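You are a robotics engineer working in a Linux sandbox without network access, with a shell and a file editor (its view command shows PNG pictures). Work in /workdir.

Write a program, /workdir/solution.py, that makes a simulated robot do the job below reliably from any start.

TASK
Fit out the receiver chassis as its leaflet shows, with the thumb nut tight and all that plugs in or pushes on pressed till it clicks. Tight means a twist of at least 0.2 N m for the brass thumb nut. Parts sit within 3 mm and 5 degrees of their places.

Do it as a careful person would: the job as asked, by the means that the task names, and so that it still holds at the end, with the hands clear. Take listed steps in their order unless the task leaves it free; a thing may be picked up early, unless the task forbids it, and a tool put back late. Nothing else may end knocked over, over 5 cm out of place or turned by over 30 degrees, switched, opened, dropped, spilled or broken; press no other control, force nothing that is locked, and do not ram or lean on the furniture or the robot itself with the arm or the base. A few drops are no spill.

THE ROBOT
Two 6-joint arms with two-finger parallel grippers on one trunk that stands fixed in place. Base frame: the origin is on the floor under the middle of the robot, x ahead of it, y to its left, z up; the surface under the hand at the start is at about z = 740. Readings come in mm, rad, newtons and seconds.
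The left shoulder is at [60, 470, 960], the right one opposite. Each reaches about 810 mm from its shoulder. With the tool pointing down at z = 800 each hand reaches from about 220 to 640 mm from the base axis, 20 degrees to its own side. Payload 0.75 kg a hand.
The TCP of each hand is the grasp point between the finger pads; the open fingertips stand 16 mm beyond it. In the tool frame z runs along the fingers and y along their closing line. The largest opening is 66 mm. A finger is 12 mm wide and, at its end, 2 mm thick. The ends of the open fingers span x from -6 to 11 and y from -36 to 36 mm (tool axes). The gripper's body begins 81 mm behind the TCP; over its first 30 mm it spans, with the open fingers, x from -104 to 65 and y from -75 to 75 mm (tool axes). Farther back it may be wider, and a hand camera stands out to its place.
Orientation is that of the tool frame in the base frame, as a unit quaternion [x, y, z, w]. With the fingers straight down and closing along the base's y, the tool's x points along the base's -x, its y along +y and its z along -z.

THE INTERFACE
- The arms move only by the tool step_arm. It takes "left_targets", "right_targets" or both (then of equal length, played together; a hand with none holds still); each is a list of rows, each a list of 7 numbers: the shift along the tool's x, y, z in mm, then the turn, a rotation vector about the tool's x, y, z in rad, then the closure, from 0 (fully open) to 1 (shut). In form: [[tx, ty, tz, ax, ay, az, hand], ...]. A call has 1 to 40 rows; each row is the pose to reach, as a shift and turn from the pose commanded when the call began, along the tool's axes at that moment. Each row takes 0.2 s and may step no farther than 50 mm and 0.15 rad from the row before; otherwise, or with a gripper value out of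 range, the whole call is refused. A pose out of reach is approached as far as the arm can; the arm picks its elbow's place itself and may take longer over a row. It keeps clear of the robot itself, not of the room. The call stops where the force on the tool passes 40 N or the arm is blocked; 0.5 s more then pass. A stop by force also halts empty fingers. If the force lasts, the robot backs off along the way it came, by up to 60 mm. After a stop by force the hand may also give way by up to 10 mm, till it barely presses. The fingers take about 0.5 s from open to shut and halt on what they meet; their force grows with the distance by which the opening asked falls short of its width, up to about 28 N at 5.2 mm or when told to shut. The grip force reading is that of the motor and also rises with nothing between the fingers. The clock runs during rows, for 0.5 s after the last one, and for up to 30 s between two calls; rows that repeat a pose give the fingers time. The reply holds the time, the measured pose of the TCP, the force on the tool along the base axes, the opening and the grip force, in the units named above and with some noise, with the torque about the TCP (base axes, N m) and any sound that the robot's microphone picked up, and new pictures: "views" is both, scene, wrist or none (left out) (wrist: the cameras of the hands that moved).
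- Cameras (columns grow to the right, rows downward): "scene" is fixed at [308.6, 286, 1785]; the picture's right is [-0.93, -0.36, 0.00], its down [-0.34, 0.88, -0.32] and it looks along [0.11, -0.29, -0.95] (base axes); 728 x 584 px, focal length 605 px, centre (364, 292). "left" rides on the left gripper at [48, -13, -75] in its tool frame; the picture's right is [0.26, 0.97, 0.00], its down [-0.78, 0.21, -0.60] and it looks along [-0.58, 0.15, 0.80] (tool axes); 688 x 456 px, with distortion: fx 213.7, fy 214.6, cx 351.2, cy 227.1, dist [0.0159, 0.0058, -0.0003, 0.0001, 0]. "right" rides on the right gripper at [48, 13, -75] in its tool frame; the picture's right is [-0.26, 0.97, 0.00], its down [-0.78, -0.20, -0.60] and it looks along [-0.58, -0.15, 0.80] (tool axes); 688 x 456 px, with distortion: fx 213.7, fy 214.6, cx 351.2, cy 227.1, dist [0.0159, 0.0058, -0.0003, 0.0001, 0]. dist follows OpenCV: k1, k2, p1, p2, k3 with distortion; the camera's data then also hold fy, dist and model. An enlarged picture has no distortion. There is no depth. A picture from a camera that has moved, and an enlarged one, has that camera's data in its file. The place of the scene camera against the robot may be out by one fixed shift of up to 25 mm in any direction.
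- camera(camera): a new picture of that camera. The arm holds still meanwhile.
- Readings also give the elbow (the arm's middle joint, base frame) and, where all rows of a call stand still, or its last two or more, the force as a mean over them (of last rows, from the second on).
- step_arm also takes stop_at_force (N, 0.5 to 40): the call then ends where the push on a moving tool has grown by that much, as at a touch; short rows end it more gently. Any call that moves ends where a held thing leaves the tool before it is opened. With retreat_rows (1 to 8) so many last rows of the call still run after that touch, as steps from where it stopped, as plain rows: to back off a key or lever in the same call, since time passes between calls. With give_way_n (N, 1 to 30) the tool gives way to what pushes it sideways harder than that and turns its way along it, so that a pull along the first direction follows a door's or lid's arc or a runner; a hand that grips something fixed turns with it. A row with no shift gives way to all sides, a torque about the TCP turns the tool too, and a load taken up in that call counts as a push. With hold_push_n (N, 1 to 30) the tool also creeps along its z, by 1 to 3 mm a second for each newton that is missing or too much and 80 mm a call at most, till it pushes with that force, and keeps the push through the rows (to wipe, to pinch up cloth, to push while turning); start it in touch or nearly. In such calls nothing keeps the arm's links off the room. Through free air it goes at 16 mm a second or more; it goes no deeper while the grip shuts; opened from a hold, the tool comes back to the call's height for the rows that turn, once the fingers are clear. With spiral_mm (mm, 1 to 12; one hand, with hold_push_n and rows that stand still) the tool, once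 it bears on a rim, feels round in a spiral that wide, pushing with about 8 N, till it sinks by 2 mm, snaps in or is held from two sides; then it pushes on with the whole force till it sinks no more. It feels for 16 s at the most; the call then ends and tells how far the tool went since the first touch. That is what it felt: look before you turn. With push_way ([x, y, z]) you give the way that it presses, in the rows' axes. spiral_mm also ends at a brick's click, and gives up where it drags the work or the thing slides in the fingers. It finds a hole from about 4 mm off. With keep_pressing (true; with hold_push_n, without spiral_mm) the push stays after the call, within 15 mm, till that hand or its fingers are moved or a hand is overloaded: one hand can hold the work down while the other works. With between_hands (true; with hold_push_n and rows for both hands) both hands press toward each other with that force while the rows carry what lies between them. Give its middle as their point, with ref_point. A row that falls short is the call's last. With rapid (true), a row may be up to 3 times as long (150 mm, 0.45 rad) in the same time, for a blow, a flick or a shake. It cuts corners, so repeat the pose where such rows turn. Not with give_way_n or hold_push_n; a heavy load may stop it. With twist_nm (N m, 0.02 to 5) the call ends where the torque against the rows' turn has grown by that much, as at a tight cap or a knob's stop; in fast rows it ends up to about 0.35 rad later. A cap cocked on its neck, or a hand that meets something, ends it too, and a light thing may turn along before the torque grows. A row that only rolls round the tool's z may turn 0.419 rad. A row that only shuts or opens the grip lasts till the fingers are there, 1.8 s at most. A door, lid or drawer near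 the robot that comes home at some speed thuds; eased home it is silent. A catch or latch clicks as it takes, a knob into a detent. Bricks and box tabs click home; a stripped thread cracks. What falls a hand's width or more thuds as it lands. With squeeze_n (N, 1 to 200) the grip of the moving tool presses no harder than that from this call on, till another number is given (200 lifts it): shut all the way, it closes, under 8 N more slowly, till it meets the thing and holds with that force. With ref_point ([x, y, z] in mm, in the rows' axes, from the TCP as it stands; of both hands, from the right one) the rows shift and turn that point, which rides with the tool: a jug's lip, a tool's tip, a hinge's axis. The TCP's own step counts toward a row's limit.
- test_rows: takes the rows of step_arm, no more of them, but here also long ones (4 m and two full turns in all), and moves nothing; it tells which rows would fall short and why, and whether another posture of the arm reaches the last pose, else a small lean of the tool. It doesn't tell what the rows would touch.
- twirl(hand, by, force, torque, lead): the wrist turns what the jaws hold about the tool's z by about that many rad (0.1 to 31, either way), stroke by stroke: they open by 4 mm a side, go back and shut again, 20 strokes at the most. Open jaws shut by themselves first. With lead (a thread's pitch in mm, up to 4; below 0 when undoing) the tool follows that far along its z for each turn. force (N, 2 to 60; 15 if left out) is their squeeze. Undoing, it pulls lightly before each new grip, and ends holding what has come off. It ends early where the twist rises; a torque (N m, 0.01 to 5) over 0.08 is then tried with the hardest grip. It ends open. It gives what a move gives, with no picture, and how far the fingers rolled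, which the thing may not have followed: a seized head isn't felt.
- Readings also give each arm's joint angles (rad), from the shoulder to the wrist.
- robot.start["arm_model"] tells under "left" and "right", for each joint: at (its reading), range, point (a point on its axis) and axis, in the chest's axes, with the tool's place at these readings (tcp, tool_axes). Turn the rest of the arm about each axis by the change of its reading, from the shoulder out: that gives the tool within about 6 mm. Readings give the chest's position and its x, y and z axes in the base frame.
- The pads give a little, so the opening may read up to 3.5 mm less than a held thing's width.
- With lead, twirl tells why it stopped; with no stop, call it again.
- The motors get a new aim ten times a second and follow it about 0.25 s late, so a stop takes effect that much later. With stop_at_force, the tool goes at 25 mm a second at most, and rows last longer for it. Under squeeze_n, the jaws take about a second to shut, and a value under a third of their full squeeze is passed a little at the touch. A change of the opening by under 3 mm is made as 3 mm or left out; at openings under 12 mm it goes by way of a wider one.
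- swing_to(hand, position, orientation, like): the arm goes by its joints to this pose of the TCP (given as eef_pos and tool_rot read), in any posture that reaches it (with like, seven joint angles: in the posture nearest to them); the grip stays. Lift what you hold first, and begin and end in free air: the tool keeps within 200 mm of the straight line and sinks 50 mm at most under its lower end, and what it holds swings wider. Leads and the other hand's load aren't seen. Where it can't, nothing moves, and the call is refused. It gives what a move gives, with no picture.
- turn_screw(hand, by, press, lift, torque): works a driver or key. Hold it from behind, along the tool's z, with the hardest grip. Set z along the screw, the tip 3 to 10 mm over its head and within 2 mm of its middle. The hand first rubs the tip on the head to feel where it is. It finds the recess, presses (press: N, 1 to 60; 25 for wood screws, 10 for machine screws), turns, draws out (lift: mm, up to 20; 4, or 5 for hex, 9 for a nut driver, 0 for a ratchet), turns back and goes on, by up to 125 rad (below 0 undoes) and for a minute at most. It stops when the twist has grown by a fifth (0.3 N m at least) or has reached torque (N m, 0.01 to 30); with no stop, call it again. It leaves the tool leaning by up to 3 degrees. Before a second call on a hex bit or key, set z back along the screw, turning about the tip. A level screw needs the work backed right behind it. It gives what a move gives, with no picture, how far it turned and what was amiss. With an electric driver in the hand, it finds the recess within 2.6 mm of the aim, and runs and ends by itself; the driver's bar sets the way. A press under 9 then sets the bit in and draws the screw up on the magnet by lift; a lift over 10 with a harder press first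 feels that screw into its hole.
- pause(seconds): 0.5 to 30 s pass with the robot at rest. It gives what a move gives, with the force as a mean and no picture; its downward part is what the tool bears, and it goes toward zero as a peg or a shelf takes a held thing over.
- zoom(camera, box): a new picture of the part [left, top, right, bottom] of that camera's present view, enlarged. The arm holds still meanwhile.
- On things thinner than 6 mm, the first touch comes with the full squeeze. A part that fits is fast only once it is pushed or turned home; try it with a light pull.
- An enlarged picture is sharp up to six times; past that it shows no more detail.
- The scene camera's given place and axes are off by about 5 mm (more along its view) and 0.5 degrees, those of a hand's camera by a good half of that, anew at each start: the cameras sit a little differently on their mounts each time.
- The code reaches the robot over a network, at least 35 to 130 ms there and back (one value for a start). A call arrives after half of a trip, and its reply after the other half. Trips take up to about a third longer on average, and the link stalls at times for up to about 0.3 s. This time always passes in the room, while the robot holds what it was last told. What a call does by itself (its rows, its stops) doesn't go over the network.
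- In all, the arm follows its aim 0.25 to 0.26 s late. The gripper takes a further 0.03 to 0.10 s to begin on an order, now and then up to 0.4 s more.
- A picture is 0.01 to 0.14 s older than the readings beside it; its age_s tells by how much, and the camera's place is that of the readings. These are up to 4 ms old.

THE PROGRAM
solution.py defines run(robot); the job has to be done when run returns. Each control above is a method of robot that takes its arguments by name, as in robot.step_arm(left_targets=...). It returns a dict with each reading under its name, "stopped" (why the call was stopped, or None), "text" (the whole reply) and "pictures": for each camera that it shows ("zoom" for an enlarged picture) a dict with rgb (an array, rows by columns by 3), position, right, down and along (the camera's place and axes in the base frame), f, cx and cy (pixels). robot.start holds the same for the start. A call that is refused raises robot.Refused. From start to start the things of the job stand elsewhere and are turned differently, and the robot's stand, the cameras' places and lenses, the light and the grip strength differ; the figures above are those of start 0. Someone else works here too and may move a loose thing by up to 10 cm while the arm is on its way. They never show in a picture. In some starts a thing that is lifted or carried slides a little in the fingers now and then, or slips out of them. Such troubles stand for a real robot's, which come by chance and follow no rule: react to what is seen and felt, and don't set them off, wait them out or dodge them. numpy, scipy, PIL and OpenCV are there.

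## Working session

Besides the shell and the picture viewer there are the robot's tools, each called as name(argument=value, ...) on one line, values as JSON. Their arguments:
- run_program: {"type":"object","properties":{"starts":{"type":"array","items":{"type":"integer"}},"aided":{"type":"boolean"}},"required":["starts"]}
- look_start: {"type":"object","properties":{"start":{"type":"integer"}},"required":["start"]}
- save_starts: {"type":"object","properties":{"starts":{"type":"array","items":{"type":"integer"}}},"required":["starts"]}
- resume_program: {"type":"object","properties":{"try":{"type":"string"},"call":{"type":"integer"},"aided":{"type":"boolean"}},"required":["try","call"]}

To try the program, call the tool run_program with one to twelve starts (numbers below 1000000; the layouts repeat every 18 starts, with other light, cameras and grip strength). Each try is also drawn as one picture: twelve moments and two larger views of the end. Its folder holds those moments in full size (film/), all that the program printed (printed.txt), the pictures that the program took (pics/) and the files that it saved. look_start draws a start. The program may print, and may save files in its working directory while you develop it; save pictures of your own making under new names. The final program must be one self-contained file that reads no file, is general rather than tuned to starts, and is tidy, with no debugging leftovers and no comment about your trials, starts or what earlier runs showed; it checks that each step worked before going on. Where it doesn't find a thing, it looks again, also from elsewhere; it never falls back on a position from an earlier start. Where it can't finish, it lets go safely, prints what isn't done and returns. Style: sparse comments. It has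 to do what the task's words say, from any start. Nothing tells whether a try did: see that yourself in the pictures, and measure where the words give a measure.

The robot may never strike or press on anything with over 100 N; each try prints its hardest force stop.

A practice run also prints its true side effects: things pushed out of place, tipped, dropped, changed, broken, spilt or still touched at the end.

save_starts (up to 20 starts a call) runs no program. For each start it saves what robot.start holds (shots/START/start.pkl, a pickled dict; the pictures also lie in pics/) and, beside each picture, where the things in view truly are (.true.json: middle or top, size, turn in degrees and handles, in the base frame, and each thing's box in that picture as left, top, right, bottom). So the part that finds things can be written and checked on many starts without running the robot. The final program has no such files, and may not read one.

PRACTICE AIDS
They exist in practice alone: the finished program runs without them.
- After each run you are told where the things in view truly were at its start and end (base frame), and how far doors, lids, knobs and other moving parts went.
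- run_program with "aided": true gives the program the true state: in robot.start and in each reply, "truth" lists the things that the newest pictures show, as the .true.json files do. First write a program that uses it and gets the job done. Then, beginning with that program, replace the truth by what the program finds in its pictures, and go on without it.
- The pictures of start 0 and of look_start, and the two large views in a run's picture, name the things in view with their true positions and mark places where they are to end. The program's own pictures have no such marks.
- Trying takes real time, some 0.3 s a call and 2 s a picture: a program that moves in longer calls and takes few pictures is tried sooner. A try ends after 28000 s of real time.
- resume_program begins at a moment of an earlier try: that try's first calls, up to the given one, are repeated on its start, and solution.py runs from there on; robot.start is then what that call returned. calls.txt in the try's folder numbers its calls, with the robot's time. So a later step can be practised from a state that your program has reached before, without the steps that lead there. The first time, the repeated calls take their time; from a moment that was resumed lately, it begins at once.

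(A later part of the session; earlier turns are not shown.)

```bash
cd /workdir; cat src/a_head.py src/b_shapes.py src/c_models.py
```

```text
"""Fits out the receiver chassis as its leaflet shows."""
import re
from copy import copy
from functools import cached_property
from itertools import product

import cv2
import numpy as np
from scipy.linalg import block_diag
from scipy.spatial import ConvexHull
from scipy.spatial.transform import Rotation

UP = np.array([0.0, 0.0, 1.0])
TABLE = 740.0


def turn(vector):
    return Rotation.from_rotvec(vector).as_matrix()


def turn_of(matrix):
    return Rotation.from_matrix(matrix).as_rotvec()


def unit(v):
    return v / np.maximum(np.linalg.norm(v, axis=-1, keepdims=True), 1e-9)


def norm(v):
    return float(np.linalg.norm(v))


def pose(position=(0, 0, 0), axes=None):
    T = np.eye(4)
    T[:3, 3] = position
    if axes is not None:
        T[:3, :3] = axes
    return T


def inverse(T):
    return pose(-T[:3, :3].T @ T[:3, 3], T[:3, :3].T)


def apply(T, points):
    return np.asarray(points, float) @ T[:3, :3].T + T[:3, 3]


def nudged(T, twist):
    """T shifted by twist[:3] and turned about its own origin by twist[3:]."""
    return pose(T[:3, 3] + twist[:3], turn(twist[3:]) @ T[:3, :3])


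def raised(T, height):
    return pose(T[:3, 3] + height * UP, T[:3, :3])


def gap(A, B):
    """The twist that takes B to A."""
    return np.r_[A[:3, 3] - B[:3, 3], turn_of(A[:3, :3] @ B[:3, :3].T)]


# ---------------------------------------------------------------- shapes

GREY = (128, 128, 128)


def shaded(colour, upward):
    return np.asarray(colour, float) * (0.72 + 0.28 * np.clip(upward, -0.5, 1))[..., None]


class Round:
    """A solid of revolution. Rows are (radius, height, colour of the band that ends there)."""

    def __init__(self, *rows):
        self.r = np.array([row[0] for row in rows], float)
        self.z = np.array([row[1] for row in rows], float)
        self.colour = np.array([row[2] for row in rows[1:]], float)
        self.height, self.radius = self.z.max(), self.r.max()
        self.middle = np.array([0, 0, (self.height + self.z.min()) / 2])
        self.reach = np.hypot(self.radius, self.height - self.middle[2]) + 0.1

    @cached_property
    def field(self):
        """Distance by radius and height, with the space under any overhang counted as solid."""
        along = np.arange(0, len(self.r) - 0.9, 0.2)
        r, z = (np.interp(along, np.arange(len(v)), v) for v in (self.r, self.z))
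        return np.hypot(np.maximum(np.arange(90)[:, None, None] - r, 0), np.maximum(np.arange(170)[:, None] - z, 0)).min(-1)

    def distance(self, points):
        r, z = np.hypot(points[:, 0], points[:, 1]) + 0.5, points[:, 2] + 0.5
        return self.field[np.minimum(r, 89).astype(int), np.clip(z, 0, 169).astype(int)]

    def hit(self, eye, rays):
        dr, dz = np.diff(self.r), np.diff(self.z)
        flat = np.abs(dz) < 1e-6
        slope = dr / np.where(flat, 1, dz)
        dx, dy, dh = rays[:, :1], rays[:, 1:2], rays[:, 2:]
        r_eye = self.r[:-1] + slope * (eye[2] - self.z[:-1])
        a = dx * dx + dy * dy - (slope * dh) ** 2
        b = eye[0] * dx + eye[1] * dy - r_eye * slope * dh
        c = eye[0] ** 2 + eye[1] ** 2 - r_eye ** 2
        with np.errstate(all="ignore"):
            t = (-b - np.sign(dz) * np.sqrt(b * b - a * c)) / a
            share = (eye[2] + t * dh - self.z[:-1]) / dz
            tf = (self.z[:-1][flat] - eye[2]) / dh
            t[:, flat] = tf
            share[:, flat] = (np.hypot(eye[0] + tf * dx, eye[1] + tf * dy) - self.r[:-1][flat]) / dr[flat]
            t = np.where((share >= 0) & (share <= 1) & (t > 0), t, np.inf)
        band = t.argmin(1)
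        return t[np.arange(len(t)), band], shaded(self.colour, -dr / np.hypot(dr, dz))[band]

    def edges(self, eye, spacing):
        """Points and tangents along the rims and the outline, and the profile place of each."""
        points, tangents, places = [], [], []
        for i, (r, z) in enumerate(zip(self.r, self.z)):
            n = int(np.clip(2 * np.pi * r / spacing, 8, 72)) if r else 0
            a = (np.arange(n) + 0.37 * i) * 2 * np.pi / max(n, 1)
            points.append(np.c_[r * np.cos(a), r * np.sin(a), np.full(n, z)])
            tangents.append(np.c_[-np.sin(a), np.cos(a), np.zeros(n)])
            places.append(np.full(n, float(i)))
        far, side = np.hypot(eye[0], eye[1]), np.arctan2(eye[1], eye[0])
        for i, (dr, dz) in enumerate(zip(np.diff(self.r), np.diff(self.z))):
            r_eye = self.r[i] + dr / dz * (eye[2] - self.z[i]) if dz > 1.5 else np.inf
            if abs(r_eye) >= far:
                continue
            n = int(np.clip(dz / spacing, 1, 20))
            s = (np.arange(n) + 0.5) / n
            for a in side + np.arccos(r_eye / far) * np.array([-1, 1]):
                r = self.r[i] + s * dr
                points.append(np.c_[r * np.cos(a), r * np.sin(a), self.z[i] + s * dz])
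                tangents.append(np.tile(unit(np.array([dr * np.cos(a), dr * np.sin(a), dz])), (n, 1)))
                places.append(i + s)
        return np.vstack(points), np.vstack(tangents), np.concatenate(places)


class Block:
    """A convex solid round its corners. It hides things; its own edges aren't used."""

    def __init__(self, corners, colour):
        self.corners, self.colour = np.array(corners, float), colour
        self.planes = np.unique(ConvexHull(self.corners).equations.round(6), axis=0)
        self.middle = (self.corners.min(0) + self.corners.max(0)) / 2
        self.reach = np.linalg.norm(self.corners - self.middle, axis=1).max()

    def distance(self, points):
        return np.maximum((points @ self.planes[:, :3].T + self.planes[:, 3]).max(1), 0)

    def hit(self, eye, rays):
        rate = rays @ self.planes[:, :3].T
        t = -(self.planes[:, :3] @ eye + self.planes[:, 3]) / np.where(rate == 0, 1e-12, rate)
        enter = np.where(rate < 0, t, -np.inf)
        first, last = enter.max(1), np.where(rate >= 0, t, np.inf).min(1)
        colours = shaded(self.colour, self.planes[:, 2])[enter.argmax(1)]
        return np.where((first < last) & (first > 0), first, np.inf), colours


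def box(x, y, z):
    return [(a, b, c) for a in x for b in y for c in z]


class Body:
    """A shape at a place. Its doubt holds the spreads of its shift (mm) and of its lean (rad) about the pivot height."""

    def __init__(self, kind, shape, place, doubt=None):
        self.kind, self.shape, self.place, self.doubt = kind, shape, place, doubt
        self.seat, self.pivot, self.home, self.hidden = None, 0.0, False, False

    @property
    def outside(self):
        return GLASS.get(self.kind, self.shape)

    @property
    def foot(self):
        return self.place[:3, 3]


def cast(eye, rays, bodies):
    """Depth, colour and body number of what each ray meets first."""
    depth = np.full(len(rays), 1e4)
    colour = np.tile(np.array(GREY, float), (len(rays), 1))
    owner = np.full(len(rays), -1)
    for number, body in enumerate(bodies):
        to_middle = apply(body.place, body.shape.middle) - eye
        along = rays @ to_middle
        near = np.flatnonzero((to_middle @ to_middle - along ** 2 < body.shape.reach ** 2)
                              & (along > -body.shape.reach) & (along - body.shape.reach < depth))
        if len(near):
            axes = body.place[:3, :3]
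            t, c = body.shape.hit((eye - body.foot) @ axes, rays[near] @ axes)
            first = t < depth[near]
            near = near[first]
            depth[near], colour[near], owner[near] = t[first], c[first], number
    return depth, colour, owner


# ---------------------------------------------------------------- the kit

BLACK, BROWN, CREAM, STEEL = (52, 49, 47), (72, 48, 36), (225, 214, 190), (145, 145, 143)
RED, YELLOW, GREEN, BLUE = (170, 52, 40), (232, 176, 38), (60, 122, 70), (55, 80, 150)
COPPER, BRASS, WIRE = (140, 68, 26), (128, 88, 22), (105, 42, 12)
MIRROR, MICA, SHEEN, DECK_GREY = (72, 68, 62), (152, 152, 150), (130, 114, 97), (135, 128, 120)

DECK = 46.0
SOCKETS = {
    "long": (-64, 130, (127, 38, 30)), "medium": (-64, 82, (162, 124, 26)), "short": (-64, 34, (41, 89, 51)),
    "ECH3": (0, 74, (100, 33, 28)), "IF1": (0, 22, (141, 81, 47)), "EF1": (0, -30, None),
    "IF2": (0, -82, (141, 81, 47)), "EF2": (0, -134, None),
    "volts": (64, 44, (178, 166, 147)), "EL3": (64, -14, (40, 37, 38)), "32uF": (64, -72, (39, 58, 114)),
    "AZ1": (64, -130, (149, 120, 55)),
}
SHAFTS = {"volume": (-66, -24), "tone": (-66, -76), "tuning": (-66, -130)}
POST = (60.5, 109.8)


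def socket_shape(ring):
    start = [(19.6, 0, ring), (16.8, 0, ring)] if ring else [(16.8, 0, BROWN)]
    return Round(*start, (16.8, 12.5, BROWN), (14.8, 14, BROWN), (13.1, 12.2, BROWN), (13.1, 2, (55, 30, 16)),
                 (10.9, 2, (40, 24, 14)), (0, 2, ring or (50, 32, 22)))


def chassis_bodies(place):
    """The bare chassis; place is the middle of its deck."""
    x, y = 97.5, 160.0
    post = Round((27, 0, BLACK), (27, 0.4, BLACK), (9, 0.4, (39, 36, 34)), (9, 20, CREAM), (6.5, 24, CREAM),
                 (2.5, 24, CREAM), (2.5, 52, (205, 190, 170)), (1.8, 52.5, SHEEN), (0, 52.5, SHEEN))
    shaft = Round((6, 0, BRASS), (6, 3.1, BRASS), (3, 3.1, BRASS), (3, 13.1, SHEEN), (1.6, 14.3, SHEEN), (0, 14.3, SHEEN))
    bodies = [Body("deck", Block(box((-x, x), (-y, y), (-40, -0.05)), DECK_GREY), place),
              Body("vanes", Block(box((-23.5, 16.5), (101, 154), (0, 31)), (110, 108, 108)), place),
              Body("post", post, place @ pose((*POST, 0)))]
    bodies += [Body(name, socket_shape(s[2]), place @ pose((*s[:2], 0))) for name, s in SOCKETS.items()]
    return bodies + [Body(name, shaft, place @ pose((*s, 0))) for name, s in SHAFTS.items()]


def plug_foot(colour, collar=14.8):
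    return [(0, 0, colour), (11.8, 0, colour), (12.6, 0.8, colour), (12.6, 12.1, colour), (collar, 12.1, colour), (collar, 20.6, colour)]


def coil(colour):
    return Round(*plug_foot(colour), (13.8, 22, colour), (11.8, 22, colour), (11.8, 28, colour), (12.4, 28, colour), (12.4, 42.3, COPPER),
                 (11.8, 42.3, colour), (11.8, 56.9, colour), (11, 58, colour), (3.8, 58, colour), (0, 58, BLACK))


def can(colour, radius, height):
    return Round(*plug_foot(BLACK, radius), (radius, 21.3, BLACK), (radius, height - 3.3, colour), (radius - 3.2, height, colour),
                 (5, height, colour), (0, height, SHEEN))


def bulb(belly, middle, neck, height, colour):
    return Round(*plug_foot(BLACK), (12.7, 21.7, BLACK), (belly - 1.8, middle - 13, colour), (belly, middle, colour),
                 (belly - 0.8, middle + 8, colour), (11.3, neck, colour), (11, height - 8.7, MIRROR), (9.8, height - 5.2, MIRROR),
                 (5.6, height - 1.4, MIRROR), (0, height, MIRROR))


def clear_tube(height):
    """What shows of a clear tube: its foot and the works inside the glass."""
    return Round(*plug_foot(BLACK), (13.2, 22, BLACK), (6.8, 22, MIRROR), (6.8, 29.2, STEEL), (10.4, 29.2, MICA), (10.4, 29.6, MICA),
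                 (6.8, 29.6, MICA), (6.8, height - 18.3, STEEL), (10.4, height - 18.3, MICA), (10.4, height - 17.9, MICA),
                 (0, height - 17.9, MICA), (0, height - 7.1, STEEL), (10.6, height - 7.1, STEEL), (8, height - 2.3, (122, 115, 110)),
                 (0, height - 2.3, SHEEN))


def knob(colour, radius):
    return Round((0, 0, colour), (radius, 0, colour), (radius, 2.3, colour), (radius - 2.1, 3, colour), (radius - 2, 15.7, colour),
                 (radius - 2.6, 17.9, colour), (radius - 5, 17.9, colour), (0, 17.9, (138, 96, 28)))


SHAPES = {
    "transformer": Round((11, 0, WIRE), (26.5, 0, WIRE), (28, 3, WIRE), (28, 7, WIRE), (28, 21.2, (215, 195, 105)), (28, 23.8, WIRE),
                         (26.7, 27, WIRE), (24, 28, WIRE), (13, 28, WIRE), (10.8, 26.6, WIRE), (10.8, 0, (45, 22, 10))),
    "plate": Round((3, 0, STEEL), (21.9, 0, STEEL), (21.9, 2.5, STEEL), (8.8, 2.5, (126, 116, 105)), (8.8, 12, (175, 175, 170)),
                   (4, 12, (127, 116, 103)), (3, 10.5, SHEEN), (3, 0, (55, 52, 46))),
    "nut": Round((3, 0, BRASS), (8, 0, BRASS), (8, 6, BRASS), (12.2, 6, BRASS), (12.2, 13.8, BRASS), (11.5, 15, BRASS),
                 (3, 15, (114, 74, 13)), (3, 0, (55, 36, 11))),
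    "black knob": knob((46, 44, 42), 11.9), "brown knob": knob((68, 44, 34), 17.9),
    "voltage plug": Round(*plug_foot(CREAM), (13.5, 21.8, CREAM), (12.5, 21.8, CREAM), (12.5, 35.8, CREAM), (0, 35.8, CREAM)),
    "red coil": coil(RED), "yellow coil": coil(YELLOW), "green coil": coil(GREEN),
    "copper can": can((130, 64, 26), 16.8, 70), "capacitor": can(BLUE, 15.7, 76),
    "short tube": clear_tube(76), "tall tube": clear_tube(104),
    "screen": Round((18, 0, STEEL), (19.6, 0, STEEL), (19.6, 8, (118, 120, 122)), (18.6, 9, (175, 168, 162)), (18.6, 79.5, STEEL), (17, 82.2, STEEL),
                    (8.7, 82.5, (172, 146, 120)), (8.7, 40, (85, 80, 75)), (0, 40, (70, 66, 62))),
    "red tube": bulb(16.3, 46.5, 69, 84, (123, 40, 30)), "yellow tube": bulb(17.6, 52, 76, 92, (139, 111, 47)),
}
GLASS = {"short tube": bulb(15, 44, 62, 76, MICA), "tall tube": bulb(19.5, 58, 88, 104, MICA)}

# Width where a part is gripped, and heights above its foot that suit the fingertips, the best first.
GRIPS = {
    "transformer": (56, (9, 13)), "plate": (18, (4.5,)), "nut": (24.4, (5,)), "black knob": (20, (5,)), "brown knob": (32, (5,)),
    "voltage plug": (25.4, (23.5,)), "red coil": (24, (34, 42)), "yellow coil": (24, (34, 42)), "green coil": (24, (34, 42)),
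    "copper can": (34, (44, 52)), "capacitor": (32, (50, 58)), "screen": (39, (60, 67)),
    "short tube": (23, (60,)), "tall tube": (23, (86,)), "red tube": (23, (67,)), "yellow tube": (23, (76,)),
}
# Height of a part's foot above the deck where it first meets its seat, where it rests, and where it is home.
LEVELS = {"transformer": (24, 1, 1), "plate": (52.5, 29, 29), "nut": (52.5, 47.5, 41),
          "black knob": (14, 5.3, 4), "brown knob": (14, 5.3, 4), "screen": (78, 1.8, 0.5)}
SEATS = {"post": POST, **SHAFTS, **{name: socket[:2] for name, socket in SOCKETS.items()}}
STEPS = [
    [("transformer", "post")], [("plate", "post")], [("nut", "post")],
    [("black knob", "volume"), ("black knob", "tone"), ("brown knob", "tuning")],
    [("voltage plug", "volts"), ("green coil", "short"), ("yellow coil", "medium"), ("red coil", "long")],
    [("capacitor", "32uF"), ("copper can", "IF2"), ("copper can", "IF1")],
    [("short tube", "EF1"), ("short tube", "EF2")],
    [("screen", "EF1"), ("screen", "EF2")],
    [("tall tube", "EL3"), ("yellow tube", "AZ1"), ("red tube", "ECH3")],
]



def levels(kind):
    return LEVELS.get(kind, (13, 3.3, 2))
```

```bash
cd /workdir; cat src/d_fit.py src/e_find.py
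```

```text
# ---------------------------------------------------------------- fitting shapes to pictures

class View:
    """A picture with its lens. Camera axes are right, down and along."""

    def __init__(self, picture):
        self.rgb = cv2.GaussianBlur(np.asarray(picture["rgb"], np.float32), (0, 0), 0.7)
        self.f = np.array([picture["f"], picture.get("fy") or picture["f"]], float)
        self.dist = np.zeros(5) if picture.get("dist") is None else np.asarray(picture["dist"], float)
        self.centre = np.array([picture["cx"], picture["cy"]], float) - (0 if self.dist.any() else 0.5)
        self.size = np.array(self.rgb.shape[1::-1])
        u, _, v = np.linalg.svd(np.column_stack([picture["right"], picture["down"], picture["along"]]))
        self.given = pose(picture["position"], u @ v)
        self.hidden = np.zeros(self.rgb.shape[:2], np.uint8)

    def pixels(self, points):
        xy = points[..., :2] / np.maximum(points[..., 2:], 1e-3)
        x, y = xy[..., 0], xy[..., 1]
        k1, k2, p1, p2, k3 = self.dist
        r2 = np.minimum(x * x + y * y, 5.0)
        bent = xy * (1 + r2 * (k1 + r2 * (k2 + r2 * k3)))[..., None]
        bent += np.stack([2 * p1 * x * y + p2 * (r2 + 2 * x * x), p1 * (r2 + 2 * y * y) + 2 * p2 * x * y], -1)
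        return bent * self.f + self.centre

    def rays(self, pixels):
        ray = np.concatenate([(pixels - self.centre) / self.f, np.ones(pixels.shape[:-1] + (1,))], -1)
        for _ in range(8 if self.dist.any() else 0):
            ray[..., :2] += 0.8 * (pixels - self.pixels(ray)) / self.f
        return unit(ray)

    def slopes(self, points):
        """How the pixels change with the points: (n, 2, 3)."""
        return np.stack([self.pixels(points + d) - self.pixels(points - d) for d in 0.05 * np.eye(3)], -1) / 0.1

    def shows(self, points, margin=3):
        pixels = self.pixels(points)
        inside = (points[..., 2] > 15) & ((pixels > margin) & (pixels < self.size - 1 - margin)).all(-1)
        pixels = np.clip(pixels, 0, self.size - 1).astype(int)
        return inside & ((self.hidden[pixels[..., 1], pixels[..., 0]] == 0) | (margin < 0))

    def sample(self, pixels):
        grid = pixels.reshape(len(pixels), -1, 2).astype(np.float32)
        values = cv2.remap(self.rgb, grid, None, cv2.INTER_LINEAR, borderMode=cv2.BORDER_REPLICATE)
        return values.reshape(pixels.shape[:-1] + (3,))


class Outline:
    """The edges of the chosen bodies that a view should show, with the change of colour across each."""

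    def __init__(self, view, camera, bodies, chosen, spacing=5.0):
        eye, to_camera = camera[:3, 3], inverse(camera)
        parts = [[np.zeros((0, 3))], [np.zeros((0, 3))], [np.zeros(0)], [np.zeros(0, int)]]
        for number in chosen:
            body = bodies[number]
            if not isinstance(body.shape, Round):
                continue
            middle = apply(to_camera @ body.place, body.shape.middle)
            span = body.shape.reach / max(middle[2], 1) * view.f[0] * 2
            if middle[2] < -body.shape.reach or (middle[2] > body.shape.reach and not view.shows(middle, -span)):
                continue
            local, tangent, place = body.shape.edges(apply(inverse(body.place), eye), spacing * norm(middle) / view.f[0])
            for store, values in zip(parts, (local, tangent @ body.place[:3, :3].T, place, np.full(len(local), number))):
                store.append(values)
        local, tangent, place, owner = (np.concatenate(p) for p in parts)
        self.view, self.local, self.profile, self.owner = view, local, place, owner
        points = apply(to_camera, self.world(bodies))
        keep = np.flatnonzero(view.shows(points))
        points, slopes = points[keep], view.slopes(points[keep])
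        way = unit(np.einsum("nij,nj->ni", slopes, tangent[keep] @ camera[:3, :3]))
        normal = np.c_[-way[:, 1], way[:, 0]]
        across = np.einsum("nij,nj->ni", np.linalg.pinv(slopes), normal)

        def look(index, offset):
            both = np.vstack([points[index] + offset * across[index], points[index] - offset * across[index]])
            return [v.reshape(2, len(index), *v.shape[1:]) for v in cast(eye, unit(both) @ camera[:3, :3].T, bodies)]

        seen = np.arange(len(keep))
        seen = seen[look(seen, 0.1)[0].max(0) > np.linalg.norm(points, axis=1) - 0.3]
        depth, colour, hit = look(seen, 1.3)
        step = colour[0] - colour[1]
        strong = np.linalg.norm(step, axis=1) > 28
        distance = np.linalg.norm(points[seen], axis=1)
        brink = (hit[0] != hit[1]) & (hit == owner[keep[seen]]).any(0)
        good = (strong | brink) & (depth.min(0) > distance - 8)
        self.step = np.where(strong[:, None], unit(step), 0)[good]
        self.normal = normal[seen[good]]
        keep = keep[seen[good]]
        self.local, self.profile, self.owner = local[keep], place[keep], owner[keep]

    def world(self, bodies):
        places = np.array([body.place for body in bodies])[self.owner]
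        return np.einsum("nij,nj->ni", places[:, :3, :3], self.local) + places[:, :3, 3]

    def strength(self, pixels, offsets):
        """How much the picture looks like each edge, at these offsets along its normal."""
        along = np.c_[self.normal[:, 1], -self.normal[:, 0]][:, None]
        grid = pixels[:, None] + offsets[None, :, None] * self.normal[:, None]
        half = 0.8 * self.normal[:, None]
        change = sum(self.view.sample(grid + k * along + half) - self.view.sample(grid + k * along - half)
                     for k in (-1.5, 0, 1.5)) / 3
        size = np.linalg.norm(change, axis=-1)
        match = np.einsum("nsc,nc->ns", change, self.step)
        return np.where(self.step.any(1)[:, None], 1.6 * match - 0.6 * size, 0.7 * size)

    def measure(self, pixels, reach):
        """Offset to the likeliest edge within reach, and the trust in it."""
        pitch = max(0.5, reach / 16)
        offsets = np.arange(-reach - pitch, reach + 1.5 * pitch, pitch)
        s = self.strength(pixels, offsets)
        peak = (s[:, 1:-1] >= s[:, :-2]) & (s[:, 1:-1] > s[:, 2:]) & (s[:, 1:-1] > 3)
        worth = np.where(peak, s[:, 1:-1] / (np.abs(s[:, 1:-1]) + 12), 0)
        best = (worth * np.exp(-1.0 * (offsets[1:-1] / reach) ** 2)).argmax(1)
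        rows = np.arange(len(s))
        a, b, c = s[rows, best], s[rows, best + 1], s[rows, best + 2]
        fine = np.clip(0.5 * (a - c) / np.minimum(a - 2 * b + c, -1e-6), -0.5, 0.5)
        return offsets[best + 1] + fine * pitch, worth[rows, best]


def lean_axes(body):
    """The twists that a body's five freedoms stand for: three shifts and two leans."""
    B = np.zeros((6, 5))
    B[:3, :3], B[3:, 3:] = body.place[:3, :3], body.place[:3, :2]
    B[:3, 3:] = body.pivot * np.c_[body.place[:3, 1], -body.place[:3, 0]]
    return B


class Fit:
    """Moves the camera and the bodies in doubt till the edges of the chosen ones lie on those of the view.

    The bodies stay as they are; places tells where they fit. A carried body moves with the camera.
    """

    def __init__(self, view, camera, spread, bodies, chosen, reaches, start=None, doubts=None, carried=None):
        self.view, self.given, self.bodies = view, bodies, [copy(body) for body in bodies]
        doubts = {bodies.index(body): (doubts or {}).get(body, body.doubt) for body in chosen}
        chosen, carried = list(doubts), bodies.index(carried) if carried else None
        loose = [n for n in chosen if doubts[n] is not None]
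        slot = {n: slice(6 + 5 * i, 11 + 5 * i) for i, n in enumerate(loose)}
        bases = {n: lean_axes(bodies[n]) for n in loose}
        prior = block_diag(np.linalg.inv(spread), *[np.diag(doubts[n] ** -2.0) for n in loose])
        state = np.zeros(len(prior))
        if start is not None:
            state[:6] = gap(start, camera)

        def place():
            self.camera = nudged(camera, state[:6])
            for n in loose:
                moved = nudged(bodies[n].place, bases[n] @ state[slot[n]])
                self.bodies[n].place = self.camera @ inverse(camera) @ moved if n == carried else moved

        place()
        for reach in reaches:
            outline = Outline(view, self.camera, self.bodies, chosen)
            for _ in range(2):
                J, miss, trust = self.rows(outline, reach, slot, bases, len(state), carried)
                share = 1 / (1 + np.bincount(outline.owner, trust, len(bodies)) / 25)[outline.owner]
                step = np.zeros(len(state))
                for _ in range(5):
                    weight = trust * share / (1 + ((miss - J @ step) / max(reach / 3, 0.7)) ** 2) ** 2 / max(reach / 4, 0.6) ** 2
                    information = J.T @ (J * weight[:, None]) + prior
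                    step = np.linalg.solve(information, J.T @ (weight * miss) - prior @ state)
                state += step
                place()
        self.owner, self.agree = outline.owner, np.minimum(trust / 0.5, 1) * np.exp(-0.5 * ((miss - J @ step) / 0.9) ** 2)
        self.spread = np.linalg.inv(information)[:6, :6]
        self.places = {body: fitted.place for body, fitted in zip(bodies, self.bodies)}

    def edges_of(self, bodies):
        return np.isin(self.owner, [self.given.index(body) for body in bodies])

    def count(self, bodies):
        return int(self.edges_of(bodies).sum())

    def support(self, bodies):
        """The share of these bodies' edges that the picture bears out."""
        return float(self.agree[self.edges_of(bodies)].sum()) / max(self.count(bodies), 1)

    def rows(self, outline, reach, slot, bases, size, carried):
        J = np.zeros((len(outline.owner), size))
        if not len(J):
            return J, np.zeros(0), np.zeros(0)
        world = outline.world(self.bodies)
        points = apply(inverse(self.camera), world)
        miss, trust = outline.measure(outline.view.pixels(points), reach)
        pull = np.einsum("ni,nij->nj", outline.normal, outline.view.slopes(points)) @ self.camera[:3, :3].T
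        J[:, :6] = -np.c_[pull, np.cross(world - self.camera[:3, 3], pull)] * (outline.owner != carried)[:, None]
        for n in slot:
            own = outline.owner == n
            J[own, slot[n]] = np.c_[pull[own], np.cross(world[own] - self.bodies[n].foot, pull[own])] @ bases[n]
        return J, miss, trust


def spreads(shift, turn_by):
    return np.diag(np.r_[np.broadcast_to(shift, 3), np.broadcast_to(turn_by, 3)] ** 2.0)


FIXED = spreads(1e-3, 1e-6)


def standing(doubt):
    return np.array([doubt, doubt, 1e-2, 1e-4, 1e-4])


# ---------------------------------------------------------------- searching a picture

LEAST_WORTH = 0.4


def tints(rgb):
    """Brightness and hue, scaled so that a distance of one is a plain difference."""
    log = np.log(np.asarray(rgb, np.float32) + 14)
    chroma = np.stack([log[..., 0] - log[..., 1], (log[..., 0] + log[..., 1]) / 2 - log[..., 2]], -1)
    chroma /= 0.13 + 0.22 * np.linalg.norm(chroma, axis=-1, keepdims=True)
    return np.concatenate([log.mean(-1, keepdims=True) / 0.42, chroma], -1).astype(np.float32)


def alike(a, b):
    d = a - b
    return np.exp(-0.5 * np.einsum("...c,...c->...", d, d))


def ridge_maps(rgb):
    """For eight directions, how near each pixel is to an edge that faces that way."""
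    log = cv2.GaussianBlur(np.log(rgb + 14).astype(np.float32), (0, 0), 0.8)
    dx, dy = cv2.Sobel(log, -1, 1, 0, scale=0.125), cv2.Sobel(log, -1, 0, 1, scale=0.125)
    xx, yy, xy = (dx * dx).sum(-1), (dy * dy).sum(-1), (dx * dy).sum(-1)
    size, angle = np.sqrt(xx + yy), 0.5 * np.arctan2(2 * xy, xx - yy)
    strength = size ** 2 / (size ** 2 + 0.035 ** 2)
    maps = [strength * np.clip(np.cos(2 * (angle - k * np.pi / 8)) * 3 - 2, 0, 1) for k in range(8)]
    return np.vstack([cv2.GaussianBlur(cv2.dilate(m.astype(np.float32), np.ones((3, 3))), (0, 0), 1.0) for m in maps])


class Search:
    """Scores places for a set of bodies by the colours that they would show there."""

    def __init__(self, view, camera):
        self.view, self.camera = view, camera
        points = apply(inverse(camera), grid((300, 720), (-340, 400), 10, TABLE))
        table = np.median(view.sample(view.pixels(points[view.shows(points)])[None]), axis=(0, 1))
        self.tints = tints(cv2.GaussianBlur(view.rgb, (0, 0), 1.0) * (128 / table))
        self.table = tints(GREY)
        self.ridges = ridge_maps(view.rgb * (128 / table))

    def pattern(self, bodies, pitch, most):
        """Points on and round the bodies, the tint of each, and which of them lie on the bodies."""
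        eye, main = self.camera[:3, 3], bodies[0]
        middle = apply(main.place, main.shape.middle)
        way = unit(middle - eye)
        right = unit(np.cross(way, [1.0, 0.1, 0.2]))
        steps = np.arange(-main.shape.reach - 8, main.shape.reach + 8, pitch)
        plane = (middle + steps[:, None, None] * right + steps[None, :, None] * np.cross(way, right)).reshape(-1, 3)
        rays = unit(plane - eye)
        depth, colour, owner = cast(eye, rays, bodies)
        inside = (owner >= 0).reshape(len(steps), -1).astype(np.uint8)
        away = cv2.distanceTransform(1 - inside, cv2.DIST_L2, 3).ravel() * pitch
        _, band = np.unique(np.round(colour / 12), axis=0, return_inverse=True)
        groups = [np.flatnonzero((band.ravel() == b) & (owner >= 0)) for b in np.unique(band)]
        groups = [g[np.linspace(0, len(g) - 1, min(most, (len(g) + 1) // 2)).astype(int)] for g in groups if len(g)]
        ring = np.flatnonzero((away > 3) & (away < 6.5))
        picks = np.concatenate(groups + [ring[np.linspace(0, len(ring) - 1, 18).astype(int)]])
        points = np.where(owner[:, None] >= 0, eye + rays * depth[:, None], plane)
        return points[picks], tints(colour[picks]), owner[picks] >= 0

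    def scores(self, pattern, shifts):
        points, wanted, inside = pattern
        local = apply(inverse(self.camera), points)[None] + (shifts @ self.camera[:3, :3])[:, None]
        pixels = self.view.pixels(local.astype(np.float32)).astype(np.float32)
        seen = cv2.remap(self.tints, pixels, None, cv2.INTER_LINEAR, borderValue=tuple(map(float, self.table)))
        own, table = alike(seen, wanted), alike(seen, self.table)
        distinct = 1 - alike(wanted[inside], self.table)
        gain = ((own - table)[:, inside] @ distinct) / (distinct @ distinct)
        return gain * (0.5 + 0.5 * own[:, inside].mean(1)) * (0.6 + 0.4 * table[:, ~inside].mean(1))

    def edge_scores(self, body, shifts, most):
        outline = Outline(self.view, self.camera, [body], [0])
        if len(outline.owner) < 8:
            return np.zeros(len(shifts))
        picks = np.linspace(0, len(outline.owner) - 1, min(most, len(outline.owner))).astype(int)
        local = apply(inverse(self.camera), outline.world([body])[picks])[None] + (shifts @ self.camera[:3, :3])[:, None]
        pixels = np.clip(self.view.pixels(local), 0, self.view.size - 1).round().astype(int)
        way = np.round(np.arctan2(outline.normal[picks, 1], outline.normal[picks, 0]) * 8 / np.pi).astype(int) % 8
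        return self.ridges[pixels[..., 1] + way * self.view.size[1], pixels[..., 0]].mean(1)

    def chassis(self, place, bodies):
        """The best place for the chassis with the bodies that it carries."""
        points, wanted, inside = self.pattern(bodies, 3, 10)
        points, place = apply(inverse(place), points), pose((550, 0, TABLE + DECK))
        for span, pitch, angles in (((150, 260), 6, np.arange(-30, 31, 3)), ((7, 7), 1.5, np.arange(-2.5, 2.6, 0.5))):
            shifts = grid((-span[0], span[0]), (-span[1], span[1]), pitch)
            turned = [nudged(place, np.r_[0, 0, 0, angle * UP]) for angle in np.radians(angles)]
            scores = np.array([self.scores((apply(T, points), wanted, inside), shifts) for T in turned])
            angle, shift = np.unravel_index(scores.argmax(), scores.shape)
            place = nudged(turned[angle], np.r_[shifts[shift], 0, 0, 0])
        return place

    def candidates(self, kind, places, count):
        """The best places on the table for a standing part, with their scores."""
        score = np.zeros(len(places))
        cells = np.floor(places[:, :2] / np.clip((self.camera[2, 3] - TABLE) / 5, 50, 110)) @ [1, 1000]
        for cell in np.unique(cells):
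            own = np.flatnonzero(cells == cell)
            middle = places[own].mean(0)
            body, shifts = Body(kind, SHAPES[kind], pose(middle)), places[own] - middle
            score[own] = self.scores(self.pattern([body], 2.0, 7), shifts) + self.edge_scores(body, shifts, 50)
        found = []
        for _ in range(count):
            best = score.argmax()
            if score[best] <= 0.02:
                break
            body, shifts = Body(kind, SHAPES[kind], pose(places[best])), grid((-4, 4), (-4, 4), 0.8)
            colour = self.scores(self.pattern([body], 1.5, 20), shifts)
            fine = (colour + self.edge_scores(body, shifts, 200)).argmax()
            found.append((colour[fine], places[best] + shifts[fine]))
            score[np.linalg.norm(places - places[best], axis=1) < 14] = 0
        return found


def grid(x, y, pitch, z=0.0):
    X, Y = np.meshgrid(np.arange(x[0], x[1] + 0.01, pitch), np.arange(y[0], y[1] + 0.01, pitch))
    return np.c_[X.ravel(), Y.ravel(), np.full(X.size, z)]


def table_places(chassis, pitch):
    """Where a loose part may stand: round the chassis, not under it."""
    local = grid((-290, 290), (-420, 440), pitch, -DECK)
    return apply(chassis, local[(np.abs(local[:, 0]) > 105) | (np.abs(local[:, 1]) > 168)])


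def find_parts(search, wanted, known, ruled_out, places):
    """The wanted kinds of part among the places, as bodies; known are the bodies already accounted for."""
    offers = []
    for kind in sorted(set(wanted)):
        for colour, foot in search.candidates(kind, places, 4 + 2 * wanted.count(kind)):
            body = Body(kind, SHAPES[kind], pose(foot), standing(1))
            fit = Fit(search.view, search.camera, FIXED, known + [body], [body], (5, 2.5), None, {body: standing(3)})
            body.place, body.worth = fit.places[body], fit.support([body]) * min(1, fit.count([body]) / 40) + 0.6 * colour
            body.why = (fit.support([body]), colour)
            offers.append(body)
    found, wanted = [], list(wanted)
    for body in sorted(offers, key=lambda body: -body.worth):
        taken = [other for other in known + found if other.kind in SHAPES] + [other for other in ruled_out if other.kind == body.kind]
        if body.worth > LEAST_WORTH and body.kind in wanted and all(norm(other.foot - body.foot) > 22 for other in taken):
            found.append(body)
            wanted.remove(body.kind)
    search.offers = offers
    return found
```

```bash
cd /workdir; cat src/f_chain.py src/g_hand.py src/h_arm.py
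```

```text
# ---------------------------------------------------------------- arm geometry

JOINTS = [0, 1, 3, 4, 5, 6]


def about_y(angle):
    c, s = np.cos(angle), np.sin(angle)
    return np.array([[c, 0, s], [0, 1, 0], [-s, 0, c]])


def about_z(angle):
    c, s = np.cos(angle), np.sin(angle)
    return np.array([[c, -s, 0], [s, c, 0], [0, 0, 1]])


class Chain:
    """Waist, shoulder, elbow and a three-joint wrist, measured from the robot's own description."""

    def __init__(self, start, side):
        model = start["arm_model"][side]
        at, points = np.array(model["at"])[JOINTS], np.array(model["point"])[JOINTS]
        self.range, self.sense = np.array(model["range"])[JOINTS], np.sign(model["axis"][0][2])
        self.shoulder = points[1] + start["chest position"]
        upper = (points[2] - points[1]) @ about_z(self.sense * at[0]) @ about_y(at[1])
        self.upper, self.bend = norm(upper), np.arctan2(upper[0], upper[2])
        self.fore, self.hand = norm(points[4] - points[2]), norm(model["tcp"] - points[4])

    def links(self, q):
        """Tool pose, and the point and the axis of each joint."""
        waist = about_z(self.sense * q[0])
        forearm = waist @ about_y(q[1] + q[2])
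        rolled = forearm @ about_z(self.sense * q[3])
        hand = rolled @ about_y(q[4]) @ about_z(self.sense * q[5])
        elbow = self.shoulder + self.upper * (waist @ about_y(q[1] + self.bend))[:, 2]
        wrist = elbow + self.fore * forearm[:, 2]
        axes = [self.sense * UP, waist[:, 1], waist[:, 1], self.sense * forearm[:, 2], rolled[:, 1], self.sense * hand[:, 2]]
        return pose(wrist + self.hand * hand[:, 2], hand), np.array([self.shoulder] * 2 + [elbow] + [wrist] * 3), np.array(axes)

    def forward(self, q):
        return self.links(q)[0]

    def jacobian(self, q, point=(0, 0, 0)):
        T, points, axes = self.links(q)
        return np.vstack([np.cross(axes, apply(T, point) - points).T, axes.T])

    def weight(self, q):
        """The torque of the arm's own weight about each joint, N m."""
        T, points, axes = self.links(q)
        shoulder, elbow, wrist = points[1:4]
        centres = [0.4 * shoulder + 0.6 * elbow, 0.6 * elbow + 0.4 * wrist, 0.2 * elbow + 0.8 * wrist,
                   wrist + 52 * T[:3, 2], apply(T, (-12, 0, -100))]
        masses = np.array([0.8, 0.4, 0.4, 0.12, 0.75])
        levers = np.cross(np.array(centres)[None] - points[:, None], -9.81e-3 * UP)
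        return (np.einsum("jc,jmc->jm", axes, levers) * np.triu(np.ones((6, 5)), -1)) @ masses

    def solve(self, target, near=None):
        """Joint angles for the target, or None. The wrist bends down, unless near has it the other way."""
        way = target[:3, 3] - self.hand * target[:3, 2] - self.shoulder
        cosine = (way @ way - self.upper ** 2 - self.fore ** 2) / (2 * self.upper * self.fore)
        if abs(cosine) > 1:
            return None
        waist, fold = np.arctan2(way[1], way[0]), np.arccos(cosine)
        upper = np.arctan2(norm(way[:2]), way[2]) - np.arctan2(self.fore * np.sin(fold), self.upper + self.fore * cosine)
        W = (about_z(waist) @ about_y(upper + fold)).T @ target[:3, :3]
        ways = [np.array([self.sense * waist, upper - self.bend, fold + self.bend, self.sense * np.arctan2(s * W[1, 2], s * W[0, 2]),
                          s * np.arccos(min(W[2, 2], 1)), self.sense * np.arctan2(s * W[2, 1], -s * W[2, 0])]) for s in (1, -1)]
        return ways[0] if near is None else min(ways, key=lambda q: norm(q - near))


# ---------------------------------------------------------------- the hand

# One finger in tool axes; y counts from its inner face at the tip.
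FINGER_RIMS = np.array([[(-2.1, 0, 16), (-22.05, 5.45, -40)], [(7.65, 0, 16), (-2.1, 0, 16)], [(7.65, 2.5, 16), (14.1, 15.3, -15)]])
FINGER_PARTS = [
    box((-2.2, 7.8), (0, 2.5), (16,)) + box((-19.5, 18), (4.7, 23), (-32,)),
    box((-19.5, 19), (4.7, 23), (-32,)) + box((-23, 25), (5.5, 26), (-39,)) + box((-25, 27), (6.5, 26), (-48,)) + box((-19, 19), (6.5, 26), (-56, -73)),
]


def both_fingers(points, opening):
    one = np.asarray(points, float) + [0, opening / 2, 0]
    return np.stack([one, one * [1, -1, 1]])


def hide_fingers(view, mount, opening):
    for part in FINGER_PARTS:
        for finger in both_fingers(part, opening):
            points = apply(inverse(mount), finger)
            points[:, 2] = np.maximum(points[:, 2], 3)
            cv2.fillConvexPoly(view.hidden, cv2.convexHull(view.pixels(points).round().astype(np.int32)), 1)
    view.hidden = cv2.dilate(view.hidden, np.ones((7, 7), np.uint8))


def find_mount(view, opening, mount):
    """Where the camera sits in the tool frame, from the fingers' outline."""
    shares = np.linspace(0.04, 0.96, 14)[:, None]
    points = both_fingers(FINGER_RIMS[:, :1] + shares * (FINGER_RIMS[:, 1:] - FINGER_RIMS[:, :1]), opening)
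    pixels = view.pixels(apply(inverse(mount), points))
    inside = view.pixels(apply(inverse(mount), both_fingers([(2, 4, -5)], opening)))[:, None]
    normals = unit(np.gradient(pixels, axis=2))[..., ::-1] * [1, -1]
    normals *= np.sign(((pixels - inside) * normals).sum(-1, keepdims=True))
    points, normals = points.reshape(-1, 3), normals.reshape(-1, 2)
    shifts = np.stack(np.meshgrid(*[np.arange(-9, 9.1, 1.0)] * 3), -1).reshape(-1, 3)
    pixels = view.pixels(apply(inverse(mount), points[None, ::2] - shifts[:, None]))
    inner, outer = (np.log(view.sample(pixels + k * normals[::2]).mean(-1) + 15) for k in (-2.5, 2.5))
    state = np.r_[shifts[np.clip(outer - inner, -0.3, 0.6).mean(1).argmax()], 0, 0, 0]
    prior = np.linalg.inv(spreads(5, 0.005))
    for reach in (6, 4, 2.5, 2.5):
        camera, offsets = nudged(mount, state), np.arange(-reach, reach + 0.1, 0.25)
        local = apply(inverse(camera), points)
        line = view.pixels(local)[:, None] + offsets[:, None] * normals[:, None]
        rise = (view.sample(line + normals[:, None]) - view.sample(line - normals[:, None])).mean(-1)
        pull = np.einsum("ni,nij->nj", normals, view.slopes(local)) @ camera[:3, :3].T
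        J, miss = -np.c_[pull, np.cross(points - camera[:3, 3], pull)], offsets[rise.argmax(1)]
        step = np.zeros(6)
        for _ in range(6):
            weight = np.clip(rise.max(1) / 20, 0, 1) / (1 + ((miss - J @ step) / (reach / 3)) ** 2) ** 2 / 4
            step = np.linalg.solve(J.T @ (J * weight[:, None]) + prior, J.T @ (weight * miss) - prior @ state)
        state += step
    return nudged(mount, state)


def rough_camera(view, camera, spread, bodies):
    """The camera pose, within its spread, at which the bodies' colours fall best on the picture."""
    pixels = np.stack(np.meshgrid(*[np.arange(4, n - 4, 5.0) for n in view.size]), -1)
    rays, eye = view.rays(pixels.reshape(-1, 2)) @ camera[:3, :3].T, camera[:3, 3]
    depth, colour, owner = cast(eye, rays, bodies)
    depth = np.where(owner >= 0, depth, (TABLE - eye[2]) / np.minimum(rays[:, 2], -1e-3))
    points = eye + rays * depth[:, None]
    usable = view.shows(apply(inverse(camera), points)) & (depth < 420)
    marked = np.array([isinstance(b.shape, Round) for b in bodies] + [False])[owner]
    around = cv2.dilate(marked.reshape(pixels.shape[:2]).astype(np.uint8), np.ones((7, 7))).ravel() > 0
    on, off = np.flatnonzero(usable & marked), np.flatnonzero(usable & around & ~marked)
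    if min(len(on), len(off)) < 20:
        return camera
    plain = np.percentile(view.sample(pixels.reshape(1, -1, 2)[:, off])[0] / colour[off], 60, axis=0)
    dice = np.random.default_rng(0)
    odds = np.sqrt(1 / np.bincount(owner[on])[owner[on]])
    picks = np.r_[dice.choice(on, 240, p=odds / odds.sum()), dice.choice(off, 120)]
    wanted, local = tints(colour[picks]), (points[picks] - eye).astype(np.float32)
    mean, cover = np.zeros(6), spread
    for blur in (5, 4, 3, 2.5, 2, 1.5):
        picture = tints(cv2.GaussianBlur(view.rgb, (0, 0), blur) / plain)
        picture[view.hidden > 0] = 0
        twists = dice.multivariate_normal(mean, cover, 1500 if blur == 5 else 400)
        moved = ((local - twists[:, None, :3]) @ (turn(twists[:, 3:]) @ camera[:3, :3])).astype(np.float32)
        seen = cv2.remap(picture, view.pixels(moved).astype(np.float32), None, cv2.INTER_NEAREST)
        score = np.where(seen[..., 0] == 0, 0.35, alike(seen, wanted)).mean(1)
        score -= 0.002 * np.einsum("ni,ij,nj->n", twists, np.linalg.inv(spread), twists)
        best = twists[np.argsort(-score)[:25]]
        mean, cover = best.mean(0), 1.3 * np.cov(best.T) + 0.002 * spread
    return nudged(camera, mean)


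# ---------------------------------------------------------------- moving an arm

SAG = np.array([0, -2.5, -2.8, -8, -6, 0]) * 1e-3       # rad of extra aim per N m of the arm's weight
GIVE = np.array([13.3, 4, 4, 19, 11, 40]) * 1e-3        # rad by which a joint yields per N m of load
STICTION = np.array([5.5, 13, 8.5, 2, 2, 3]) * 1e-3       # rad by which a moving joint trails its aim
WIDEST = 66.0
PIVOT = pose((550, 0, 780))
WANDER = spreads(0.8, 0.004)


class Trouble(Exception):
    pass


def lever(arm):
    """Carries a twist over to a point that lies by arm beyond its own."""
    A = np.eye(6)
    A[:3, 3:] = np.cross(arm, np.eye(3))
    return A


def tool_axes(azimuth, tilt):
    """Fingers leaning outward along the azimuth, with a level closing line."""
    return about_z(azimuth) @ about_y(np.pi - tilt)


def between(A, B, pitch, angle=0.1):
    twist = gap(B, A)
    n = int(max(1, np.ceil(norm(twist[:3]) / pitch), np.ceil(norm(twist[3:]) / angle)))
    return [nudged(A, twist * k / n) for k in range(1, n + 1)]


class Arm:
    """One arm. Poses are true ones; a Kalman filter tracks how the readings differ from them.

    The errors are six joint offsets and three twists: of the base, of the tool, and a local one that fades with travel.
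    """

    def __init__(self, robot, side):
        self.robot, self.side, self.sign = robot, side, 1 if side == "left" else -1
        self.chain = Chain(robot.start, side)
        self.errors, self.clicked = np.zeros(24), False
        self.doubt = block_diag(np.diag(np.array([15, 10, 15, 50, 25, 50]) ** 2 * 1e-6),
                                spreads((15, 15, 8), 0.007), spreads(1.5, 0.004), WANDER)
        self.take(robot.start)
        self.seen_from = self.read
        self.mount = inverse(self.read) @ View(robot.start["pictures"][side]).given
        self.reckon(False)
        self.closure, self.held, self.grasp, self.hold, self.clearest = 0.0, None, None, None, 0.0

    def take(self, reply):
        self.reply = reply
        self.read = pose(reply[self.side + "_eef_pos"], Rotation.from_quat(reply[self.side + "_tool_rot"]).as_matrix())
        q = np.array(reply[self.side + "_joint angles"])[JOINTS]
        self.q = q + np.linalg.pinv(self.chain.jacobian(q)[:3]) @ gap(self.read, self.chain.forward(q))[:3]
        self.opening = reply[self.side + "_opening"]
        self.force = np.array(reply[self.side + "_ft_force"], float)
        self.moment = np.array(reply[self.side + "_moment"], float)
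        self.clicked |= bool(re.search("heard:.*(snap|click)", reply.get("text") or ""))

    def frames(self):
        return nudged(PIVOT, self.errors[6:12]) @ inverse(PIVOT), nudged(np.eye(4), self.errors[12:18])

    def tool_at(self, q):
        base, tool = self.frames()
        return nudged(base @ self.chain.forward(q + self.errors[:6]) @ tool, self.errors[18:])

    @property
    def tool(self):
        return self.tool_at(self.q)

    @property
    def azimuth(self):
        side = self.tool[:3, 1]
        return np.arctan2(-side[0], side[1])

    def joints_for(self, target, near=None):
        base, tool = self.frames()
        q = self.chain.solve(inverse(base) @ nudged(target, -self.errors[18:]) @ inverse(tool), near)
        return None if q is None else q - self.errors[:6]

    def bearing(self, point):
        way = point - self.chain.shoulder
        return np.arctan2(way[1], way[0])

    def expect_camera(self):
        """The camera's pose, its spread, and how it depends on the errors."""
        moved = gap(self.read, self.seen_from)
        self.seen_from = self.read
        keep = np.r_[np.ones(18), np.full(6, np.exp(-(norm(moved[:3]) + 150 * norm(moved[3:]) + 4) / 80))]
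        self.errors *= keep
        self.doubt *= np.outer(keep, keep)
        self.doubt[18:, 18:] += (1 - keep[-1] ** 2) * WANDER
        T = self.tool
        camera, axes = T @ self.mount, T[:3, :3]
        H = np.hstack([self.chain.jacobian(self.q + self.errors[:6]), lever(T[:3, 3] - PIVOT[:3, 3]), block_diag(axes, axes), np.eye(6)])
        H = lever(camera[:3, 3] - T[:3, 3]) @ H
        return camera, H @ self.doubt @ H.T, H

    def learn(self, expected, fit):
        camera, spread, H = expected
        gain = self.doubt @ H.T @ np.linalg.inv(spread)
        self.errors += gain @ gap(fit.camera, camera)
        self.doubt -= gain @ (spread - fit.spread) @ gain.T

    def resting(self, q, lead):
        """The command that leaves the joints at q, with their aims ahead of them by lead."""
        return self.chain.forward(q + SAG * self.chain.weight(q) + lead)

    def reckon(self, known=True):
        """Rows count from the command, which can't be read: it is taken to lie within the joints' stiction."""
        aims = self.chain.solve(self.command, self.q) if known else None
        self.lead = np.zeros(6) if aims is None else np.clip(aims - self.q - SAG * self.chain.weight(self.q), -STICTION, STICTION)
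        self.command = self.resting(self.q, self.lead)

    def send(self, commands, loaded=False, **options):
        rows = [row for a, b in zip([self.command] + commands, commands) for row in between(a, b, 48, 0.145)]
        for first in range(0, len(rows), 40):
            part = rows[first:first + 40]
            steps = [[*map(float, gap(inverse(self.command) @ row, np.eye(4))), float(self.closure)] for row in part]
            extra = {k: v for k, v in options.items() if k != "views" or first + 40 >= len(rows)}
            self.take(self.robot.step_arm(**{self.side + "_targets": steps}, **extra))
            self.command = part[-1]
            if self.reply["stopped"]:
                self.reckon(False)
                self.command = self.read
                if loaded or "twist_nm" in options:
                    return False
                raise Trouble(f"the arm was {self.reply['stopped']}")
        if not loaded:
            self.reckon()
        return True

    def drive(self, path, wait=1, push=0.0, **options):
        """Follows a path of joint angles, allowing for sag and stiction, and for a downward push."""
        anchor, lead, commands = self.q, self.lead, []
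        for q in path:
            share = np.clip(np.abs(q - anchor) / 0.002 - 0.25, 0, 1)
            lead = lead + share * (np.sign(q - anchor) * STICTION - lead)
            anchor = np.where(share > 0.99, q, anchor)
            commands.append(self.resting(q, lead - push / 1000 * GIVE * self.chain.jacobian(q)[2]))
        return self.send(commands + commands[-1:] * wait, loaded=push > 0, **options)

    def follow(self, poses, **options):
        path = [self.q]
        for T in poses:
            path.append(self.joints_for(T, path[-1]))
            if path[-1] is None:
                raise Trouble("a pose is out of reach")
        return self.drive(path[1:], **options)

    def go(self, target, pitch=12.0, **options):
        return self.follow(between(self.tool, target, pitch), **options)

    def circle(self, hold, foot, first, last, **options):
        """Turns the hand from one azimuth to another about the upright through foot."""
        azimuths = np.linspace(first, last, int(abs(last - first) / 0.07) + 2)
        poses = [tool_for(hold, foot, azimuth) for azimuth in azimuths]
        return self.follow(between(self.tool, poses[0], 5, 0.07)[:-1] + poses[1:], **options)

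    def nudge(self, target, point, upright):
        """A small move of a point of the tool. The big joints stick and jump, so it spares them where it can."""
        scale = 1 / np.array([0.4, 0.4, upright, 0.022, 0.022, 0.1])
        miss = scale * gap(target @ pose(point), self.tool @ pose(point))
        J = scale[:, None] * self.chain.jacobian(self.q + self.errors[:6], point)
        choices = []
        for used in product((0, 1), repeat=3):
            free = J * [*used, 1, 1, 1]
            step = np.linalg.solve(free.T @ free + np.eye(6) / 0.1 ** 2, free.T @ miss)
            scatter = np.where(step * self.lead > 0.7 * np.abs(step) * STICTION, 1, 2.5)[:3] * used * [0.001, 0.001, 0.002]
            choices.append((norm(miss - J @ step) ** 2 + norm(J[:, :3] * scatter) ** 2, step))
        step = min(choices, key=lambda choice: choice[0])[1]
        rows = 1 + int(norm((miss / scale)[:3]) / 3)
        self.drive([self.q + step * (k + 1) / rows for k in range(rows)])

    def settle(self, target, point, level, upright, tries=7):
        """Nudges till the point lies within so many mm, level and upright, of where it should."""
        for _ in range(tries):
            miss = gap(target @ pose(point), self.tool @ pose(point))
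            if norm(miss[:2]) < level and abs(miss[2]) < upright and norm(miss[3:5]) < 0.04:
                return
            self.nudge(target, point, 0.6 * upright)

    def lower(self, target, point, end, step):
        """Lowers the point till it is at end above its place or is held up; tells how high it stands then."""
        stalls, miss = 0, apply(self.tool, point) - apply(target, point)
        while miss[2] > end + 0.5 and stalls < 3 and not self.clicked:
            goal = max(miss[2] - step, end - 1) - stalls
            if norm(miss[:2]) < 0.6 and self.lead[1] > 0.7 * STICTION[1] and not stalls:
                self.send([raised(self.command, goal - miss[2])] * 2)
            else:
                self.nudge(raised(target, goal), point, 1.0)
            before, miss = miss, apply(self.tool, point) - apply(target, point)
            stalls = stalls + 1 if miss[2] > before[2] - 0.5 else 0
        return miss[2]

    def bear(self, q, point, force):
        """Aims the joints so that the point, if something holds it at q, bears straight down with that force."""
        torque = self.chain.jacobian(q + self.errors[:6], point)[2] * -force / 1000
        end = self.resting(q, GIVE * torque + STICTION * np.tanh(3 * GIVE * torque / STICTION))
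        ramp = [nudged(self.command, gap(end, self.command) * k / 3) for k in (1, 2)]
        return self.send(ramp + [end] * 3, loaded=force > 0)

    def press(self, point, lowest, most):
        """Bears down harder and harder till it clicks, or the point slips below lowest or aside."""
        q, start = self.q, apply(self.tool, point)
        for force in np.arange(4, most + 1, 3):
            now = apply(self.tool, point)
            if self.clicked or now[2] < lowest or norm((now - start)[:2]) > 5 or not self.bear(q, point, force):
                break
        self.bear(self.q, point, 0)

    def hold_on(self, part):
        self.held, self.clearest, self.clicked = part, 0.0, False
        self.grasp = self.hold = pinched(inverse(self.tool) @ part.place)
        part.pivot = apply(inverse(self.hold), PAD)[2]

    def aim_jaws(self, opening):
        self.closure = float(np.clip(1 - opening / WIDEST, 0, 1))

    def jaws(self, opening, **options):
        self.aim_jaws(opening)
        return self.send([self.command] * 2, **options)

    def view(self):
        picture = self.reply["pictures"].pop(self.side, None) or self.robot.camera(camera=self.side)["pictures"][self.side]
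        view = View(picture)
        hide_fingers(view, self.mount, self.opening)
        return view
```

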